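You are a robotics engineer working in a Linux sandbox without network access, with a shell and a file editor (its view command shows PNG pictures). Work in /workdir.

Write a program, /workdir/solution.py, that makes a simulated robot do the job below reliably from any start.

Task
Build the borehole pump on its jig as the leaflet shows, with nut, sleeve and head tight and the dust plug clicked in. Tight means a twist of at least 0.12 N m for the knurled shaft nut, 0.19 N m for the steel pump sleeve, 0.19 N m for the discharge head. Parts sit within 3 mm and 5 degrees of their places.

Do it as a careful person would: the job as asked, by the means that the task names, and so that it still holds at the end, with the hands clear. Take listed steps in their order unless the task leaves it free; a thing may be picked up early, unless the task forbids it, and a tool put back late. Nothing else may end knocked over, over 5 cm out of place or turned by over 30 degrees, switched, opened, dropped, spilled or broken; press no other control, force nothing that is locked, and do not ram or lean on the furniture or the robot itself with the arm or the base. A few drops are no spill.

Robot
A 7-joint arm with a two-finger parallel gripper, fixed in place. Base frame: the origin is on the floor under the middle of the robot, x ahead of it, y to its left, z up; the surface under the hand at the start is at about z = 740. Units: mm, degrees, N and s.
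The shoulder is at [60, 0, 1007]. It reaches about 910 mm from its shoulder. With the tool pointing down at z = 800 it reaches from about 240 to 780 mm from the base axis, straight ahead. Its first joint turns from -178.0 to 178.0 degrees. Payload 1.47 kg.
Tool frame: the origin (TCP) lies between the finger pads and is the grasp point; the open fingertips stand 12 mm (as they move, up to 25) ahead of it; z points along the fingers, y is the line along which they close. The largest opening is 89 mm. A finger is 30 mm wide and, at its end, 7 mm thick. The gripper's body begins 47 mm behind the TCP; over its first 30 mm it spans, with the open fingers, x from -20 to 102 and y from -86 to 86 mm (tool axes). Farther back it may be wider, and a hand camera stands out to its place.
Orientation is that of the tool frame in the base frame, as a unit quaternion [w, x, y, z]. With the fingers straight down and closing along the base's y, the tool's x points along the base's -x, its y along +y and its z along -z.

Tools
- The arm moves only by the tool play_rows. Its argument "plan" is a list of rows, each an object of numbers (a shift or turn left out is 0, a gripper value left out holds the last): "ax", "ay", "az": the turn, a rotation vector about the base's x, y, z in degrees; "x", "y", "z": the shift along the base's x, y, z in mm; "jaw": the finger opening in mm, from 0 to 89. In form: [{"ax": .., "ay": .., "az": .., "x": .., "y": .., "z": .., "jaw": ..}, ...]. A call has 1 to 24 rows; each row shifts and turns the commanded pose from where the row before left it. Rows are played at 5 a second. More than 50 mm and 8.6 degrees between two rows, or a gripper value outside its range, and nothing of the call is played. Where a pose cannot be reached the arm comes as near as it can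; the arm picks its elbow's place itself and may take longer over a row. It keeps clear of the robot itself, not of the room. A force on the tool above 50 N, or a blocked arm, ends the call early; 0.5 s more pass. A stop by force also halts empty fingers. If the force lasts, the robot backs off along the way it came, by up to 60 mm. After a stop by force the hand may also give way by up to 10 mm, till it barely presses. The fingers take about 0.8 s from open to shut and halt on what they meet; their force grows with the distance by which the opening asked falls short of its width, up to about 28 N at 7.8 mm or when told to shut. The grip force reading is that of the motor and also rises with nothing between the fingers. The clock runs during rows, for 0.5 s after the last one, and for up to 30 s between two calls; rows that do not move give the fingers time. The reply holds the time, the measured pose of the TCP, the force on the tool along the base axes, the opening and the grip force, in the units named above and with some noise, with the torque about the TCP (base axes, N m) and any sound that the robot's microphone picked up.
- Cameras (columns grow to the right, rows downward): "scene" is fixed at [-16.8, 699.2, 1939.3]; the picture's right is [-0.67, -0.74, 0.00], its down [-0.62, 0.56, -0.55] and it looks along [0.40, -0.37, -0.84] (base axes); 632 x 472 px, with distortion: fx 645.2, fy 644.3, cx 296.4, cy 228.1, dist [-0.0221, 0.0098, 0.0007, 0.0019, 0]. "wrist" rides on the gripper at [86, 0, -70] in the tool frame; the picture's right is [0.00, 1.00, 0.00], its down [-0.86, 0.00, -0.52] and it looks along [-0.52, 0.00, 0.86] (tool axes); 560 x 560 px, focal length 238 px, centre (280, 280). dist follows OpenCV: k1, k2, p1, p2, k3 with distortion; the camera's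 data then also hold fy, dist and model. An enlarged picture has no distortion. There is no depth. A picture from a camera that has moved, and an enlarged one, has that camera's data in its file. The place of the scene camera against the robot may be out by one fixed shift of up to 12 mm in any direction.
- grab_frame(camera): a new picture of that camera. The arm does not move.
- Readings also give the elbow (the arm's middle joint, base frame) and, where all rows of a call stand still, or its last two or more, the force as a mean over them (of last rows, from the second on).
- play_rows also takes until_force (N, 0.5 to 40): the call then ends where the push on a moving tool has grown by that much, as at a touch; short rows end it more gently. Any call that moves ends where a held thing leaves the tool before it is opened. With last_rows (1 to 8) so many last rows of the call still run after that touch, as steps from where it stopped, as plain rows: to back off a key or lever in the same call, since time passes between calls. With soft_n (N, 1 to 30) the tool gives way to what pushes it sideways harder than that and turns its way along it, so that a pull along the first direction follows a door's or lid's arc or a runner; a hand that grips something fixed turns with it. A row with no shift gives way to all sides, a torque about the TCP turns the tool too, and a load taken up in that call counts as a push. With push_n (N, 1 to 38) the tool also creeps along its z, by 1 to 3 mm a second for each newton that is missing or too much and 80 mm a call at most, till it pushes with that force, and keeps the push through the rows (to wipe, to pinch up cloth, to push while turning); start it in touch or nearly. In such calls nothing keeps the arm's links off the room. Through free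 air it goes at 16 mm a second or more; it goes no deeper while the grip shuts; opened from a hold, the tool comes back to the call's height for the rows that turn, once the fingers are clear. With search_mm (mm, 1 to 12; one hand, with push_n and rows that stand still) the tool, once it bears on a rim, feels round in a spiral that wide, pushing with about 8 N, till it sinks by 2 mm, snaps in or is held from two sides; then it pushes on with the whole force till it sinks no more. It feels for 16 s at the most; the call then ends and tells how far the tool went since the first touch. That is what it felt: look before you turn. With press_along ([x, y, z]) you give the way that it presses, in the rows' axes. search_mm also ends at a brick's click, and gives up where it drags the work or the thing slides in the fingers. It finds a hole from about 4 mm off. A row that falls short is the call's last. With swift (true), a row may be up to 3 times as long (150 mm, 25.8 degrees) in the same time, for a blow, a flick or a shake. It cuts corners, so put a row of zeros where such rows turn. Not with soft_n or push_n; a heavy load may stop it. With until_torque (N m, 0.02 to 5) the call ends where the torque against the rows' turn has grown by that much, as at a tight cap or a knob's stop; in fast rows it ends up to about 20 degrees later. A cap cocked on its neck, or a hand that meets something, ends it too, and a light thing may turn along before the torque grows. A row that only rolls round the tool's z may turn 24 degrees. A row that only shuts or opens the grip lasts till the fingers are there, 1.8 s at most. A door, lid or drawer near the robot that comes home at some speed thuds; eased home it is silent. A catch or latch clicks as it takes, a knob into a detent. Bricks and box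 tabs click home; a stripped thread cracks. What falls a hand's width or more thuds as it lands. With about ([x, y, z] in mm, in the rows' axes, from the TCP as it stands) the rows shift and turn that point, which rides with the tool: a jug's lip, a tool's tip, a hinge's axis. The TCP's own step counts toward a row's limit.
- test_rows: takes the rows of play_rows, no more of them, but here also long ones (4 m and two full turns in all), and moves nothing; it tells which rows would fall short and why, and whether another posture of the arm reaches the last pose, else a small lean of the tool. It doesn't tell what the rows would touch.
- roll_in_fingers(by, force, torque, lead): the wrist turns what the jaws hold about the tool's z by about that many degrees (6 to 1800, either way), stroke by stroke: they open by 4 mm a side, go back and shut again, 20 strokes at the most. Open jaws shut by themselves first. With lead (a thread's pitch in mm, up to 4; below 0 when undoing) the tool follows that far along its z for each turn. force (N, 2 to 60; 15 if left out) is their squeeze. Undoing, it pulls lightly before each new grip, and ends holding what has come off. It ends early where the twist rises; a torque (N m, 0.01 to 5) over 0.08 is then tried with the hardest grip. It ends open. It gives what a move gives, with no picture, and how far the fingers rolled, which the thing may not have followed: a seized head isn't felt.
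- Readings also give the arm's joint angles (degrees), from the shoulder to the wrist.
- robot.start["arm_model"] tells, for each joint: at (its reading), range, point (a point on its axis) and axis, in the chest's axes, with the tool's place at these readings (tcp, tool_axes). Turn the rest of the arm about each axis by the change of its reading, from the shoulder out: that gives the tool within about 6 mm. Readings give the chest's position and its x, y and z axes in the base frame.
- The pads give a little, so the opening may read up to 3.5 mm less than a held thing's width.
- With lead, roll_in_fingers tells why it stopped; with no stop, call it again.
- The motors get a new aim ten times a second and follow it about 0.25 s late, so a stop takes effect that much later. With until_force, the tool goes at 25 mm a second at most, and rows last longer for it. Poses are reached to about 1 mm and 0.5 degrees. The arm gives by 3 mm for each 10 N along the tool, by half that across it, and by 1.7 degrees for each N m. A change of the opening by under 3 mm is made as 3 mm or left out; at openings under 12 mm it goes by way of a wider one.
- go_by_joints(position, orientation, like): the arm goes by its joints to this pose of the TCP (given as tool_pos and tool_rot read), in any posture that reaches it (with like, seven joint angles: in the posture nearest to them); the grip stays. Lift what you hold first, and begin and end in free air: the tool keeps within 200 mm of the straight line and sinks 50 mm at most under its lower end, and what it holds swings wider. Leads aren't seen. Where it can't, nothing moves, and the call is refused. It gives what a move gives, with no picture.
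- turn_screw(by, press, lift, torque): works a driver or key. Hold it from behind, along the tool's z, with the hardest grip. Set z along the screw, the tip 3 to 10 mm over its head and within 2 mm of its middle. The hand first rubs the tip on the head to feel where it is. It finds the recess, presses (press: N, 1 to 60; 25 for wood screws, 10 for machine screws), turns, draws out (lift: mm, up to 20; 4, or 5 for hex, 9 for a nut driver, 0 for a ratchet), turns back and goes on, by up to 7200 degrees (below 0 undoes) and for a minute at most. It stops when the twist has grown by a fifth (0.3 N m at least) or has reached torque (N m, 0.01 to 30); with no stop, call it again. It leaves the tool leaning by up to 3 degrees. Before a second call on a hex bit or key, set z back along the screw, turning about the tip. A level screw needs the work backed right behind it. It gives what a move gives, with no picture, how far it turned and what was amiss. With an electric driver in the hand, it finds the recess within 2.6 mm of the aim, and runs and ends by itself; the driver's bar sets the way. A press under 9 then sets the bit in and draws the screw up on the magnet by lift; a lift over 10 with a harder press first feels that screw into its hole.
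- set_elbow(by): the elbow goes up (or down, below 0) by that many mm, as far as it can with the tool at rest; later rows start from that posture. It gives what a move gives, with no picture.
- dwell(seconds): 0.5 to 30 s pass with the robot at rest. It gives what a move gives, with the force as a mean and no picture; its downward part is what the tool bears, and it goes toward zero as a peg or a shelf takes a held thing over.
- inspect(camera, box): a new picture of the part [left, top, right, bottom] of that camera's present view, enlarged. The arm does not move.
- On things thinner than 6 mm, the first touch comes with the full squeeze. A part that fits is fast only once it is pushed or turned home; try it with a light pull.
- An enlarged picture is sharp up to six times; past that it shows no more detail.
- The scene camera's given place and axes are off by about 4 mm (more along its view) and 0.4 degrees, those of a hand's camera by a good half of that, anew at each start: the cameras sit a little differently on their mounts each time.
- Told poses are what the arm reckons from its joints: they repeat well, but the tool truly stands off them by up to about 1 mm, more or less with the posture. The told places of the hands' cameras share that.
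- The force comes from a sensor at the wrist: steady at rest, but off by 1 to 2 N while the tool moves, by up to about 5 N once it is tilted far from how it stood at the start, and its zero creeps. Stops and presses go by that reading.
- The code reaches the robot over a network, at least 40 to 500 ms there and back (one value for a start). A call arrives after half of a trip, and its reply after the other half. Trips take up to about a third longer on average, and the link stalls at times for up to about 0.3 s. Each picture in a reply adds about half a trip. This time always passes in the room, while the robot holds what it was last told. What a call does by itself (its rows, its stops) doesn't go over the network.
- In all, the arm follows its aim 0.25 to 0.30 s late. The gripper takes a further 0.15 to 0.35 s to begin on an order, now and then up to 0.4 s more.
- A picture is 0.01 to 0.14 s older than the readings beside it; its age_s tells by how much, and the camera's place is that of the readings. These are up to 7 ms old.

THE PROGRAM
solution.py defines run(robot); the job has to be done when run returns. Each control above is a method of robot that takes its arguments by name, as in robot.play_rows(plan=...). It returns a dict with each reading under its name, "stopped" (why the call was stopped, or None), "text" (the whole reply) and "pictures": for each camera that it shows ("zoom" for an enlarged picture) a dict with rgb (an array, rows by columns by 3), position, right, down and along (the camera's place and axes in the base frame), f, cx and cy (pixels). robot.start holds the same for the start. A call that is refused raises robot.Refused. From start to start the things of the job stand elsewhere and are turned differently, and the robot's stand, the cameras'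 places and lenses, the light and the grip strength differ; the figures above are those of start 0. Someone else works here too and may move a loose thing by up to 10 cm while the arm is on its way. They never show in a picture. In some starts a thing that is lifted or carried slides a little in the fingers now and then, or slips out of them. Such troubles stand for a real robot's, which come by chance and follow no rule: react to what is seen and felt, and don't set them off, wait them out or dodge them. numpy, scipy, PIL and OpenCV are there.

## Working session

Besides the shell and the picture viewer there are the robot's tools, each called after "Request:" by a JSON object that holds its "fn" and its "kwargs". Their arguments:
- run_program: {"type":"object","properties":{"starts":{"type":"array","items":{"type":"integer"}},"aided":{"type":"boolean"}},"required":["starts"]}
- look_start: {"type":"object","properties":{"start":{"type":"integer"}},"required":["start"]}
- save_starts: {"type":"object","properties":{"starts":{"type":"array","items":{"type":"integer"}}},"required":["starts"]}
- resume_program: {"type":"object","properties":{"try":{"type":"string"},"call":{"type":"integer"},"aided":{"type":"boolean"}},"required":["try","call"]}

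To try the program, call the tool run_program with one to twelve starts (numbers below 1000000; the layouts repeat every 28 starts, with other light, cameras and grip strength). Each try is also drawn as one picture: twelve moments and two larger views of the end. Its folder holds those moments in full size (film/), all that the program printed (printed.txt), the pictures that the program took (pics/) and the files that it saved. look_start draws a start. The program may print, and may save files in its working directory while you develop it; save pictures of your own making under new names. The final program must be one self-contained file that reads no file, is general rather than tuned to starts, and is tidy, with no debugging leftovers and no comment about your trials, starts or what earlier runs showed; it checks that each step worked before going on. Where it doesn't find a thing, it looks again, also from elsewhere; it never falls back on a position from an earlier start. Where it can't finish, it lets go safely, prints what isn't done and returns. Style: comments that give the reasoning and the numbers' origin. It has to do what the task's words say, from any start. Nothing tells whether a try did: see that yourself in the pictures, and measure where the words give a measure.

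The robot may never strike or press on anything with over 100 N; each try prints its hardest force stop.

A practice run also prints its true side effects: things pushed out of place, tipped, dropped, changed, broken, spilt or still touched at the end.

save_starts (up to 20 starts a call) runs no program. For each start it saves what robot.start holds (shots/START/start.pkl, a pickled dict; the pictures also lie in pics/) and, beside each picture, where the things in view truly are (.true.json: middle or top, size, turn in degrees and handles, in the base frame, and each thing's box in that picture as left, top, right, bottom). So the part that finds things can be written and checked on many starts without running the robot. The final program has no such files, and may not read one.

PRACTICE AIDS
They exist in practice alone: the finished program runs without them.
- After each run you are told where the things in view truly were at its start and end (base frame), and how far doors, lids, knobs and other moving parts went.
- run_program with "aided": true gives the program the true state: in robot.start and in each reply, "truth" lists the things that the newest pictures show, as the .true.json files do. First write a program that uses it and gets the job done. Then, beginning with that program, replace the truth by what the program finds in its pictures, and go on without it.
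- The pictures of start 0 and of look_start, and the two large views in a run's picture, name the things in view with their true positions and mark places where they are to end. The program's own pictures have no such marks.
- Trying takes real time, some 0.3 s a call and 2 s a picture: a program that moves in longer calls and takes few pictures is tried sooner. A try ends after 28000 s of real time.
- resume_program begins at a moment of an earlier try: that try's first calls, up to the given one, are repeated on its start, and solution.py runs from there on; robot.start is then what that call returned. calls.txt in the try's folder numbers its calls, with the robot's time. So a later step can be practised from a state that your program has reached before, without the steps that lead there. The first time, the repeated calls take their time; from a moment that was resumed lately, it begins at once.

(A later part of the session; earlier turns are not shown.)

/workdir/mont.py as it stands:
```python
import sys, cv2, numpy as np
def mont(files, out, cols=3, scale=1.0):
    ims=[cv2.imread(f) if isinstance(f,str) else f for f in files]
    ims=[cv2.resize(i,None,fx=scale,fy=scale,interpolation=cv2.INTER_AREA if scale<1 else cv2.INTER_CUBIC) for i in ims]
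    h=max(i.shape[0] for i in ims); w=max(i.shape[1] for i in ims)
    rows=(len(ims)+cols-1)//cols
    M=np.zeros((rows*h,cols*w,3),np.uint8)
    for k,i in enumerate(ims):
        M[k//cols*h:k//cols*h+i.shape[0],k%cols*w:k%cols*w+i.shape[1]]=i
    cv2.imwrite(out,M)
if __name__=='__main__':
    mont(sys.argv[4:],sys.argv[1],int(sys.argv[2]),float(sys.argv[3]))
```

Request:
{"fn": "run_program", "kwargs": {"starts": [14,15,16,17,18,19,20,21,22,23]}}

```text
start 14: the program ran to its end; ended at 1412 s after 661 calls; force stops 0; side effects: none; picture: runs/066_start14/film.png
truly, at the start (base frame, mm): suction screen middle [398.0, -37.0, 749.0], turned -108.0 degrees; stage bowl middle [536.0, -108.0, 749.0], turned 97.0 degrees; stage impeller middle [661.0, -115.0, 752.0], turned -180.0 degrees; stage diffuser middle [786.0, 28.0, 747.0], turned -170.0 degrees; stage bowl middle [414.0, 123.0, 749.0], turned 175.0 degrees; stage impeller middle [497.0, 41.0, 752.0], turned 157.0 degrees; stage diffuser middle [358.0, 266.0, 747.0], turned 62.0 degrees; stage bowl middle [408.0, 438.0, 749.0], turned -163.0 degrees; stage impeller middle [675.0, 78.0, 752.0], turned -129.0 degrees; stage diffuser middle [645.0, 360.0, 747.0], turned 168.0 degrees; stage bowl middle [540.0, 517.0, 749.0], turned 78.0 degrees; stage impeller middle [541.0, 129.0, 752.0], turned -136.0 degrees; stage diffuser middle [701.0, 461.0, 747.0], turned -130.0 degrees; valve seat middle [407.0, -335.0, 755.0], turned -18.0 degrees; valve poppet middle [694.0, -179.0, 752.0], turned -63.0 degrees; knurled shaft nut middle [623.0, 142.0, 746.0], turned 120.0 degrees
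truly, at the end (base frame, mm): suction screen middle [595.0, 0.0, 763.0], turned -122.0 degrees; steel pump sleeve middle [595.0, 0.0, 839.0], turned -111.0 degrees; discharge head middle [595.0, 0.0, 922.0], turned -176.0 degrees; red dust plug middle [595.0, 0.0, 943.0], turned -98.0 degrees
The nut is tight at 0.19 N m.
Trying again, because the sleeve was upside down.
The sleeve is tight at 0.30 N m.
The head is tight at 0.30 N m.
The pump is built: nut, sleeve and head are tight, and the plug has clicked in.

start 15: the program ran to its end; ended at 1276 s after 576 calls; force stops 0; side effects: none; picture: runs/066_start15/film.png
truly, at the start (base frame, mm): suction screen middle [709.0, -204.0, 749.0], turned 90.0 degrees; stage bowl middle [508.0, 3.0, 749.0], turned -3.0 degrees; stage impeller middle [486.0, -71.0, 752.0], turned -90.0 degrees; stage diffuser middle [495.0, -193.0, 747.0], turned 125.0 degrees; stage bowl middle [759.0, 96.0, 749.0], turned -65.0 degrees; stage impeller middle [763.0, -58.0, 752.0], turned -113.0 degrees; stage diffuser middle [572.0, 326.0, 747.0], turned -63.0 degrees; stage bowl middle [379.0, -128.0, 749.0], turned -154.0 degrees; stage impeller middle [606.0, 437.0, 752.0], turned -160.0 degrees; stage diffuser middle [757.0, 215.0, 747.0], turned 179.0 degrees; stage bowl middle [458.0, 221.0, 749.0], turned -65.0 degrees; stage impeller middle [362.0, 251.0, 752.0], turned -143.0 degrees; stage diffuser middle [674.0, 274.0, 747.0], turned -44.0 degrees; valve seat middle [668.0, -540.0, 755.0], turned 66.0 degrees; valve poppet middle [623.0, -428.0, 752.0], turned -83.0 degrees; knurled shaft nut middle [641.0, -226.0, 746.0], turned 11.0 degrees
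truly, at the end (base frame, mm): suction screen middle [595.0, -100.0, 763.0], turned 87.0 degrees; steel pump sleeve middle [595.0, -100.0, 839.0], turned -100.0 degrees; discharge head middle [595.0, -100.0, 922.0], turned -144.0 degrees; red dust plug middle [595.0, -100.0, 943.0], turned -48.0 degrees
The nut is tight at 0.19 N m.
The sleeve is tight at 0.30 N m.
The head is tight at 0.30 N m.
The pump is built: nut, sleeve and head are tight, and the plug has clicked in.

start 16: the program ran to its end; ended at 1508 s after 663 calls; force stops 0; side effects: none; picture: runs/066_start16/film.png
truly, at the start (base frame, mm): suction screen middle [420.0, -31.0, 749.0], turned 100.0 degrees; stage bowl middle [490.0, -213.0, 749.0], turned -14.0 degrees; stage impeller middle [540.0, 41.0, 752.0], turned 58.0 degrees; stage diffuser middle [640.0, -209.0, 747.0], turned -112.0 degrees; stage bowl middle [689.0, 29.0, 749.0], turned -18.0 degrees; stage impeller middle [757.0, 391.0, 752.0], turned -93.0 degrees; stage diffuser middle [738.0, 118.0, 747.0], turned 169.0 degrees; stage bowl middle [458.0, 304.0, 749.0], turned -90.0 degrees; stage impeller middle [642.0, 231.0, 752.0], turned 152.0 degrees; stage diffuser middle [727.0, 208.0, 747.0], turned -166.0 degrees; stage bowl middle [658.0, 323.0, 749.0], turned -165.0 degrees; stage impeller middle [488.0, 407.0, 752.0], turned -105.0 degrees; stage diffuser middle [393.0, 104.0, 747.0], turned -115.0 degrees; valve seat middle [626.0, -325.0, 755.0], turned -5.0 degrees; valve poppet middle [771.0, -320.0, 752.0], turned -148.0 degrees; knurled shaft nut middle [817.0, -204.0, 746.0], turned -40.0 degrees
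truly, at the end (base frame, mm): suction screen middle [595.0, -100.0, 763.0], turned 86.0 degrees; steel pump sleeve middle [595.0, -100.0, 839.0], turned -64.0 degrees; discharge head middle [595.0, -100.0, 922.0], turned -144.0 degrees; red dust plug middle [595.0, -100.0, 943.0], turned 0.0 degrees
The nut is tight at 0.19 N m.
Trying again, because the sleeve was upside down.
The sleeve is tight at 0.30 N m.
The head is tight at 0.30 N m.
The pump is built: nut, sleeve and head are tight, and the plug has clicked in.

start 17: the program ran to its end; ended at 1395 s after 648 calls; force stops 0; side effects: none; picture: runs/066_start17/film.png
truly, at the start (base frame, mm): suction screen middle [782.0, 59.0, 749.0], turned -79.0 degrees; stage bowl middle [480.0, 18.0, 749.0], turned 173.0 degrees; stage impeller middle [474.0, 365.0, 752.0], turned 27.0 degrees; stage diffuser middle [648.0, 410.0, 747.0], turned -123.0 degrees; stage bowl middle [544.0, 197.0, 749.0], turned 160.0 degrees; stage impeller middle [690.0, 171.0, 752.0], turned 48.0 degrees; stage diffuser middle [596.0, 604.0, 747.0], turned -27.0 degrees; stage bowl middle [320.0, 327.0, 749.0], turned 39.0 degrees; stage impeller middle [574.0, 301.0, 752.0], turned 74.0 degrees; stage diffuser middle [689.0, 303.0, 747.0], turned -3.0 degrees; stage bowl middle [352.0, 509.0, 749.0], turned 56.0 degrees; stage impeller middle [322.0, 122.0, 752.0], turned 26.0 degrees; stage diffuser middle [625.0, 505.0, 747.0], turned 85.0 degrees; valve seat middle [465.0, -90.0, 755.0], turned -101.0 degrees; valve poppet middle [888.0, -128.0, 752.0], turned -15.0 degrees; knurled shaft nut middle [531.0, -97.0, 746.0], turned 102.0 degrees
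truly, at the end (base frame, mm): suction screen middle [595.0, 51.0, 763.0], turned -44.0 degrees; steel pump sleeve middle [595.0, 50.0, 839.0], turned 89.0 degrees; discharge head middle [595.0, 50.0, 922.0], turned -17.0 degrees; red dust plug middle [595.0, 50.0, 943.0], turned -31.0 degrees
The nut is tight at 0.19 N m.
Trying again, because the sleeve was upside down.
The sleeve is tight at 0.30 N m.
The head is tight at 0.30 N m.
The pump is built: nut, sleeve and head are tight, and the plug has clicked in.

start 18: the program ran to its end; ended at 1490 s after 688 calls; force stops 0; side effects: none; picture: runs/066_start18/film.png
truly, at the start (base frame, mm): suction screen middle [586.0, -159.0, 749.0], turned -146.0 degrees; stage bowl middle [688.0, -53.0, 749.0], turned -34.0 degrees; stage impeller middle [532.0, 204.0, 752.0], turned 98.0 degrees; stage diffuser middle [757.0, 75.0, 747.0], turned 131.0 degrees; stage bowl middle [627.0, 116.0, 749.0], turned 166.0 degrees; stage impeller middle [458.0, 65.0, 752.0], turned 139.0 degrees; stage diffuser middle [711.0, 164.0, 747.0], turned 100.0 degrees; stage bowl middle [393.0, 249.0, 749.0], turned -112.0 degrees; stage impeller middle [480.0, 304.0, 752.0], turned -44.0 degrees; stage diffuser middle [658.0, 257.0, 747.0], turned 148.0 degrees; stage bowl middle [399.0, 435.0, 749.0], turned -23.0 degrees; stage impeller middle [737.0, 343.0, 752.0], turned 143.0 degrees; stage diffuser middle [490.0, 435.0, 747.0], turned 114.0 degrees; valve seat middle [713.0, -313.0, 755.0], turned 160.0 degrees; valve poppet middle [638.0, -461.0, 752.0], turned -101.0 degrees; knurled shaft nut middle [786.0, -66.0, 746.0], turned -11.0 degrees
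truly, at the end (base frame, mm): suction screen middle [594.0, 0.0, 763.0], turned -131.0 degrees; steel pump sleeve middle [595.0, 0.0, 839.0], turned 81.0 degrees; discharge head middle [595.0, 0.0, 922.0], turned 126.0 degrees; red dust plug middle [595.0, 0.0, 943.0], turned 51.0 degrees
The nut is tight at 0.19 N m.
Trying again, because the sleeve was upside down.
The sleeve is tight at 0.30 N m.
The head is tight at 0.30 N m.
The pump is built: nut, sleeve and head are tight, and the plug has clicked in.

start 19: the program ran to its end; ended at 1245 s after 596 calls; force stops 0; side effects: none; picture: runs/066_start19/film.png
truly, at the start (base frame, mm): suction screen middle [548.0, -450.0, 749.0], turned -38.0 degrees; stage bowl middle [446.0, -15.0, 749.0], turned -100.0 degrees; stage impeller middle [804.0, -280.0, 752.0], turned 33.0 degrees; stage diffuser middle [585.0, -320.0, 747.0], turned 96.0 degrees; stage bowl middle [767.0, 325.0, 749.0], turned 44.0 degrees; stage impeller middle [623.0, 134.0, 752.0], turned -125.0 degrees; stage diffuser middle [689.0, -128.0, 747.0], turned 59.0 degrees; stage bowl middle [621.0, -9.0, 749.0], turned 166.0 degrees; stage impeller middle [524.0, 121.0, 752.0], turned -11.0 degrees; stage diffuser middle [690.0, 234.0, 747.0], turned -178.0 degrees; stage bowl middle [718.0, 94.0, 749.0], turned 177.0 degrees; stage impeller middle [692.0, -51.0, 752.0], turned 178.0 degrees; stage diffuser middle [654.0, 384.0, 747.0], turned -128.0 degrees; valve seat middle [500.0, -555.0, 755.0], turned -98.0 degrees; valve poppet middle [381.0, -179.0, 752.0], turned 166.0 degrees; knurled shaft nut middle [503.0, -332.0, 746.0], turned 173.0 degrees
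truly, at the end (base frame, mm): suction screen middle [596.0, -150.0, 763.0], turned 45.0 degrees; steel pump sleeve middle [595.0, -150.0, 839.0], turned -109.0 degrees; discharge head middle [595.0, -150.0, 922.0], turned -173.0 degrees; red dust plug middle [595.0, -150.0, 943.0], turned -80.0 degrees; leaflet middle [878.0, 32.0, 873.0], turned -89.0 degrees
Trying again, because the diffuser is not where it was.
The nut is tight at 0.19 N m.
The sleeve is tight at 0.30 N m.
The head is tight at 0.30 N m.
The pump is built: nut, sleeve and head are tight, and the plug has clicked in.

start 20: the program ran to its end; ended at 1311 s after 595 calls; force stops 0; side effects: none; picture: runs/066_start20/film.png
truly, at the start (base frame, mm): suction screen middle [476.0, 103.0, 749.0], turned 83.0 degrees; stage bowl middle [372.0, 155.0, 749.0], turned 71.0 degrees; stage impeller middle [464.0, 200.0, 752.0], turned -126.0 degrees; stage diffuser middle [613.0, 429.0, 747.0], turned 30.0 degrees; stage bowl middle [559.0, 317.0, 749.0], turned -4.0 degrees; stage impeller middle [637.0, 299.0, 752.0], turned -123.0 degrees; stage diffuser middle [748.0, 119.0, 747.0], turned -86.0 degrees; stage bowl middle [287.0, 558.0, 749.0], turned 120.0 degrees; stage impeller middle [294.0, 284.0, 752.0], turned -149.0 degrees; stage diffuser middle [682.0, 519.0, 747.0], turned -131.0 degrees; stage bowl middle [505.0, 449.0, 749.0], turned 140.0 degrees; stage impeller middle [664.0, 612.0, 752.0], turned -99.0 degrees; stage diffuser middle [736.0, 301.0, 747.0], turned 23.0 degrees; valve seat middle [536.0, -56.0, 755.0], turned -117.0 degrees; valve poppet middle [894.0, -26.0, 752.0], turned 132.0 degrees; knurled shaft nut middle [387.0, 71.0,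 746.0], turned 138.0 degrees
truly, at the end (base frame, mm): suction screen middle [596.0, 150.0, 763.0], turned 99.0 degrees; steel pump sleeve middle [595.0, 150.0, 839.0], turned -88.0 degrees; discharge head middle [595.0, 150.0, 922.0], turned 139.0 degrees; red dust plug middle [595.0, 150.0, 943.0], turned 158.0 degrees
Trying again, because the bowl is not where it was.
The nut is tight at 0.19 N m.
The sleeve is tight at 0.30 N m.
The head is tight at 0.30 N m.
The pump is built: nut, sleeve and head are tight, and the plug has clicked in.

start 21: the program ran to its end; ended at 1730 s after 646 calls; force stops 0; side effects: none; picture: runs/066_start21/film.png
truly, at the start (base frame, mm): suction screen middle [751.0, -170.0, 749.0], turned -125.0 degrees; stage bowl middle [717.0, -5.0, 749.0], turned -101.0 degrees; stage impeller middle [478.0, 132.0, 752.0], turned 173.0 degrees; stage diffuser middle [642.0, 188.0, 747.0], turned -77.0 degrees; stage bowl middle [736.0, 411.0, 749.0], turned 155.0 degrees; stage impeller middle [413.0, 8.0, 752.0], turned 143.0 degrees; stage diffuser middle [692.0, 107.0, 747.0], turned 84.0 degrees; stage bowl middle [599.0, 56.0, 749.0], turned -175.0 degrees; stage impeller middle [389.0, 91.0, 752.0], turned -75.0 degrees; stage diffuser middle [724.0, 274.0, 747.0], turned -103.0 degrees; stage bowl middle [514.0, 225.0, 749.0], turned -11.0 degrees; stage impeller middle [544.0, 336.0, 752.0], turned -81.0 degrees; stage diffuser middle [595.0, 452.0, 747.0], turned 66.0 degrees; valve seat middle [549.0, -238.0, 755.0], turned -161.0 degrees; valve poppet middle [489.0, -85.0, 752.0], turned 62.0 degrees; knurled shaft nut middle [676.0, -140.0, 746.0], turned -8.0 degrees
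truly, at the end (base frame, mm): suction screen middle [596.0, -50.0, 763.0], turned 35.0 degrees; steel pump sleeve middle [595.0, -50.0, 839.0], turned -28.0 degrees; discharge head middle [595.0, -50.0, 922.0], turned 86.0 degrees; red dust plug middle [595.0, -50.0, 943.0], turned -66.0 degrees
The nut is tight at 0.19 N m.
Trying again, because the sleeve was upside down.
The sleeve is tight at 0.30 N m.
The head is tight at 0.30 N m.
The pump is built: nut, sleeve and head are tight, and the plug has clicked in.

start 22: the program ran to its end; ended at 1652 s after 823 calls; force stops 0; side effects: none; picture: runs/066_start22/film.png
truly, at the start (base frame, mm): suction screen middle [557.0, -223.0, 749.0], turned -115.0 degrees; stage bowl middle [555.0, 68.0, 749.0], turned 35.0 degrees; stage impeller middle [434.0, -39.0, 752.0], turned 53.0 degrees; stage diffuser middle [751.0, 343.0, 747.0], turned -174.0 degrees; stage bowl middle [423.0, -171.0, 749.0], turned 172.0 degrees; stage impeller middle [615.0, 178.0, 752.0], turned -38.0 degrees; stage diffuser middle [501.0, 164.0, 747.0], turned 151.0 degrees; stage bowl middle [706.0, 163.0, 749.0], turned -70.0 degrees; stage impeller middle [573.0, 284.0, 752.0], turned 148.0 degrees; stage diffuser middle [706.0, 42.0, 747.0], turned 43.0 degrees; stage bowl middle [402.0, 388.0, 749.0], turned -70.0 degrees; stage impeller middle [301.0, 174.0, 752.0], turned -102.0 degrees; stage diffuser middle [529.0, 451.0, 747.0], turned 84.0 degrees; valve seat middle [315.0, -300.0, 755.0], turned -125.0 degrees; valve poppet middle [719.0, -160.0, 752.0], turned -117.0 degrees; knurled shaft nut middle [670.0, -217.0, 746.0], turned -130.0 degrees
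truly, at the end (base frame, mm): suction screen middle [595.0, -100.0, 763.0], turned -101.0 degrees; steel pump sleeve middle [595.0, -100.0, 839.0], turned -109.0 degrees; discharge head middle [595.0, -100.0, 922.0], turned 76.0 degrees; red dust plug middle [595.0, -100.0, 943.0], turned 175.0 degrees; leaflet middle [906.0, 13.0, 873.0], turned -103.0 degrees
Trying again, because the bowl slipped out of the fingers.
Trying again, because the nut slipped out of the fingers.
Trying again, because the nut slipped out of the fingers.
The nut is tight at 0.19 N m.
Trying again, because the poppet is not where it was.
Trying again, because the sleeve was upside down.
The sleeve is tight at 0.30 N m.
The head is tight at 0.30 N m.
The pump is built: nut, sleeve and head are tight, and the plug has clicked in.

start 23: the program ran to its end; ended at 1344 s after 637 calls; force stops 0; side effects: none; picture: runs/066_start23/film.png
truly, at the start (base frame, mm): suction screen middle [541.0, -48.0, 749.0], turned 23.0 degrees; stage bowl middle [329.0, 103.0, 749.0], turned -139.0 degrees; stage impeller middle [578.0, 151.0, 752.0], turned -37.0 degrees; stage diffuser middle [671.0, 116.0, 747.0], turned -115.0 degrees; stage bowl middle [311.0, 258.0, 749.0], turned 71.0 degrees; stage impeller middle [500.0, 103.0, 752.0], turned -14.0 degrees; stage diffuser middle [709.0, 307.0, 747.0], turned -92.0 degrees; stage bowl middle [347.0, 368.0, 749.0], turned 23.0 degrees; stage impeller middle [607.0, 446.0, 752.0], turned -86.0 degrees; stage diffuser middle [739.0, 496.0, 747.0], turned 105.0 degrees; stage bowl middle [457.0, 487.0, 749.0], turned 68.0 degrees; stage impeller middle [446.0, 342.0, 752.0], turned -118.0 degrees; stage diffuser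 middle [522.0, 235.0, 747.0], turned 119.0 degrees; valve seat middle [674.0, -46.0, 755.0], turned -104.0 degrees; valve poppet middle [675.0, -137.0, 752.0], turned -32.0 degrees; knurled shaft nut middle [718.0, 24.0, 746.0], turned 56.0 degrees
truly, at the end (base frame, mm): suction screen middle [594.0, 49.0, 763.0], turned 8.0 degrees; steel pump sleeve middle [595.0, 50.0, 839.0], turned 101.0 degrees; discharge head middle [595.0, 50.0, 922.0], turned -59.0 degrees; red dust plug middle [595.0, 50.0, 943.0], turned -24.0 degrees
Trying again, because the bowl slipped out of the fingers.
The nut is tight at 0.19 N m.
The sleeve is tight at 0.30 N m.
The head is tight at 0.30 N m.
Trying again, because the plug slipped out of the fingers.
The pump is built: nut, sleeve and head are tight, and the plug has clicked in.
```

Request:
{"fn": "run_program", "kwargs": {"starts": [24,25,26,27]}}

```text
start 24: the program ran to its end; ended at 1216 s after 592 calls; force stops 0; side effects: none; picture: runs/067_start24/film.png
truly, at the start (base frame, mm): suction screen middle [563.0, -111.0, 749.0], turned -144.0 degrees; stage bowl middle [443.0, -27.0, 749.0], turned -44.0 degrees; stage impeller middle [405.0, 218.0, 752.0], turned -179.0 degrees; stage diffuser middle [799.0, -18.0, 747.0], turned 108.0 degrees; stage bowl middle [722.0, 89.0, 749.0], turned -144.0 degrees; stage impeller middle [624.0, 85.0, 752.0], turned 126.0 degrees; stage diffuser middle [579.0, 445.0, 747.0], turned 127.0 degrees; stage bowl middle [678.0, 226.0, 749.0], turned 90.0 degrees; stage impeller middle [581.0, 157.0, 752.0], turned 78.0 degrees; stage diffuser middle [723.0, 496.0, 747.0], turned -31.0 degrees; stage bowl middle [400.0, 427.0, 749.0],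 turned -131.0 degrees; stage impeller middle [470.0, 216.0, 752.0], turned -8.0 degrees; stage diffuser middle [671.0, 306.0, 747.0], turned 176.0 degrees; valve seat middle [383.0, -238.0, 755.0], turned 103.0 degrees; valve poppet middle [786.0, -343.0, 752.0], turned -132.0 degrees; knurled shaft nut middle [739.0, -286.0, 746.0], turned 111.0 degrees
truly, at the end (base frame, mm): suction screen middle [645.0, -49.0, 763.0], turned -130.0 degrees; steel pump sleeve middle [645.0, -50.0, 839.0], turned 95.0 degrees; discharge head middle [645.0, -50.0, 922.0], turned -179.0 degrees; red dust plug middle [645.0, -50.0, 943.0], turned -87.0 degrees
The nut is tight at 0.19 N m.
The sleeve is tight at 0.30 N m.
The head is tight at 0.30 N m.
The pump is built: nut, sleeve and head are tight, and the plug has clicked in.

start 25: the program ran to its end; ended at 1622 s after 687 calls; force stops 0; side effects: none; picture: runs/067_start25/film.png
truly, at the start (base frame, mm): suction screen middle [743.0, -50.0, 749.0], turned -74.0 degrees; stage bowl middle [674.0, 347.0, 749.0], turned -77.0 degrees; stage impeller middle [486.0, -77.0, 752.0], turned -77.0 degrees; stage diffuser middle [634.0, -85.0, 747.0], turned -92.0 degrees; stage bowl middle [402.0, 179.0, 749.0], turned 10.0 degrees; stage impeller middle [373.0, 374.0, 752.0], turned 90.0 degrees; stage diffuser middle [591.0, 151.0, 747.0], turned 171.0 degrees; stage bowl middle [772.0, 92.0, 749.0], turned 107.0 degrees; stage impeller middle [646.0, 536.0, 752.0], turned -166.0 degrees; stage diffuser middle [539.0, 268.0, 747.0], turned 134.0 degrees; stage bowl middle [721.0, 535.0, 749.0], turned -14.0 degrees; stage impeller middle [440.0, 277.0, 752.0], turned -34.0 degrees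; stage diffuser middle [321.0, 254.0, 747.0], turned -180.0 degrees; valve seat middle [559.0, -110.0, 755.0], turned 87.0 degrees; valve poppet middle [563.0, -349.0, 752.0], turned -7.0 degrees; knurled shaft nut middle [524.0, 187.0, 746.0], turned -126.0 degrees
truly, at the end (base frame, mm): suction screen middle [595.0, 51.0, 763.0], turned -50.0 degrees; steel pump sleeve middle [595.0, 50.0, 839.0], turned 61.0 degrees; discharge head middle [595.0, 50.0, 922.0], turned -82.0 degrees; red dust plug middle [595.0, 50.0, 943.0], turned -113.0 degrees
Trying again, because the diffuser is not where it was.
The nut is tight at 0.19 N m.
Trying again, because the sleeve was upside down.
The sleeve is tight at 0.30 N m.
The head is tight at 0.30 N m.
The pump is built: nut, sleeve and head are tight, and the plug has clicked in.

start 26: the program ran to its end; ended at 2246 s after 799 calls; force stops 0; side effects: none; picture: runs/067_start26/film.png
truly, at the start (base frame, mm): suction screen middle [839.0, -231.0, 749.0], turned 10.0 degrees; stage bowl middle [473.0, -123.0, 749.0], turned 177.0 degrees; stage impeller middle [695.0, -260.0, 752.0], turned 104.0 degrees; stage diffuser middle [685.0, 341.0, 747.0], turned 117.0 degrees; stage bowl middle [682.0, -13.0, 749.0], turned 170.0 degrees; stage impeller middle [753.0, -111.0, 752.0], turned -69.0 degrees; stage diffuser middle [624.0, 167.0, 747.0], turned 133.0 degrees; stage bowl middle [513.0, 381.0, 749.0], turned -127.0 degrees; stage impeller middle [601.0, 281.0, 752.0], turned -121.0 degrees; stage diffuser middle [523.0, 273.0, 747.0], turned -173.0 degrees; stage bowl middle [371.0, -5.0, 749.0], turned -92.0 degrees; stage impeller middle [592.0, 79.0, 752.0], turned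 -31.0 degrees; stage diffuser middle [629.0, 460.0, 747.0], turned 43.0 degrees; valve seat middle [515.0, 35.0, 755.0], turned 93.0 degrees; valve poppet middle [467.0, -191.0, 752.0], turned -63.0 degrees; knurled shaft nut middle [735.0, 87.0, 746.0], turned 117.0 degrees
truly, at the end (base frame, mm): suction screen middle [595.0, -49.0, 763.0], turned 124.0 degrees; steel pump sleeve middle [595.0, -50.0, 839.0], turned -41.0 degrees; discharge head middle [595.0, -50.0, 922.0], turned 97.0 degrees; red dust plug middle [595.0, -50.0, 943.0], turned 156.0 degrees
Trying again, because the nut is not where it was.
The nut is tight at 0.19 N m.
Trying again, because the sleeve is stuck on the pump.
Trying again, because the sleeve was upside down.
Trying again, because the sleeve did not run down its thread.
The sleeve is tight at 0.30 N m.
The head is tight at 0.30 N m.
The pump is built: nut, sleeve and head are tight, and the plug has clicked in.

start 27: the program ran to its end; ended at 1367 s after 656 calls; force stops 0; side effects: none; picture: runs/067_start27/film.png
truly, at the start (base frame, mm): suction screen middle [615.0, -53.0, 749.0], turned -84.0 degrees; stage bowl middle [510.0, 33.0, 749.0], turned -147.0 degrees; stage impeller middle [537.0, 312.0, 752.0], turned 146.0 degrees; stage diffuser middle [718.0, -60.0, 747.0], turned 115.0 degrees; stage bowl middle [511.0, 229.0, 749.0], turned 169.0 degrees; stage impeller middle [659.0, 347.0, 752.0], turned 69.0 degrees; stage diffuser middle [497.0, 516.0, 747.0], turned 98.0 degrees; stage bowl middle [537.0, 408.0, 749.0], turned -86.0 degrees; stage impeller middle [375.0, 259.0, 752.0], turned -30.0 degrees; stage diffuser middle [676.0, 159.0, 747.0], turned 57.0 degrees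; stage bowl middle [338.0, 395.0, 749.0], turned -107.0 degrees; stage impeller middle [606.0, 669.0, 752.0], turned -178.0 degrees; stage diffuser middle [654.0, 513.0, 747.0], turned -29.0 degrees; valve seat middle [455.0, 122.0, 755.0], turned -12.0 degrees; valve poppet middle [494.0, -94.0, 752.0], turned 53.0 degrees; knurled shaft nut middle [683.0, 54.0, 746.0], turned 61.0 degrees
truly, at the end (base frame, mm): suction screen middle [595.0, 149.0, 763.0], turned -59.0 degrees; steel pump sleeve middle [595.0, 150.0, 839.0], turned 160.0 degrees; discharge head middle [595.0, 150.0, 922.0], turned 38.0 degrees; red dust plug middle [595.0, 150.0, 943.0], turned 38.0 degrees
The nut is tight at 0.19 N m.
Trying again, because the sleeve was upside down.
The sleeve is tight at 0.30 N m.
The head is tight at 0.30 N m.
The pump is built: nut, sleeve and head are tight, and the plug has clicked in.
```

```bash
cd /workdir/runs; python3 /workdir/mont.py /tmp/m.png 5 0.46 $(for d in 066_start* 067_start*; do ls $d/film/11_*; done); md5sum ../solution.py 066_start14/solution.py 067_start27/solution.py
```

```text
447342b4484367fa708a2e74177cc68f  ../solution.py
447342b4484367fa708a2e74177cc68f  066_start14/solution.py
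447342b4484367fa708a2e74177cc68f  067_start27/solution.py
```

View /tmp/m.png

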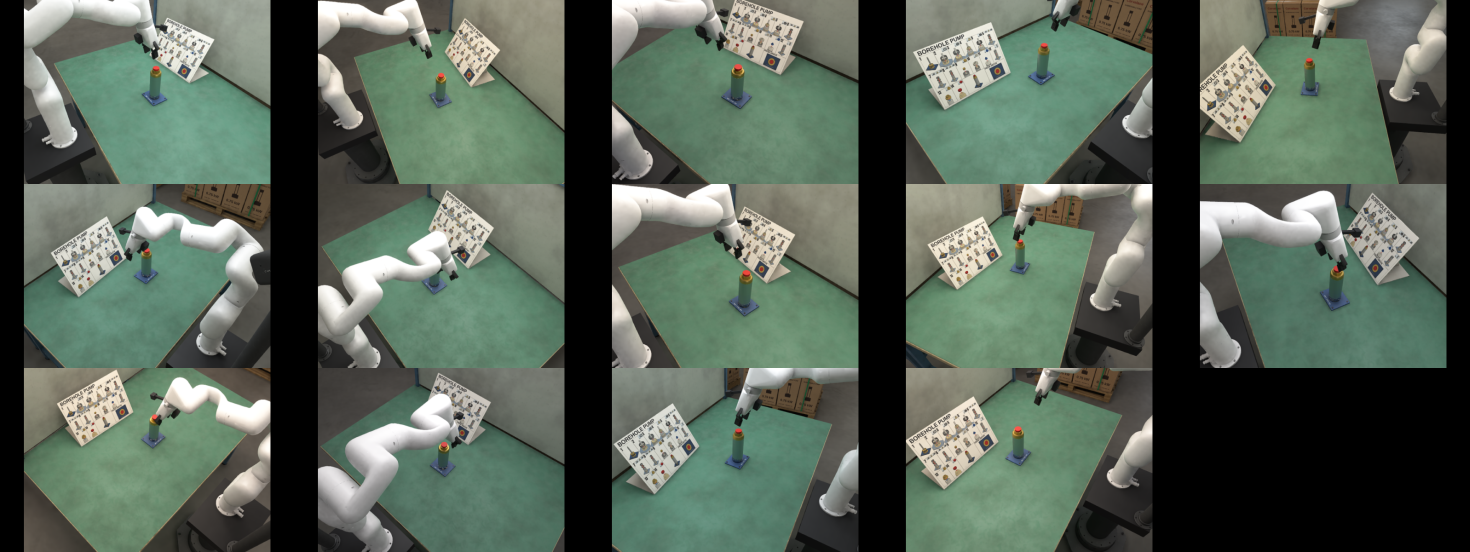

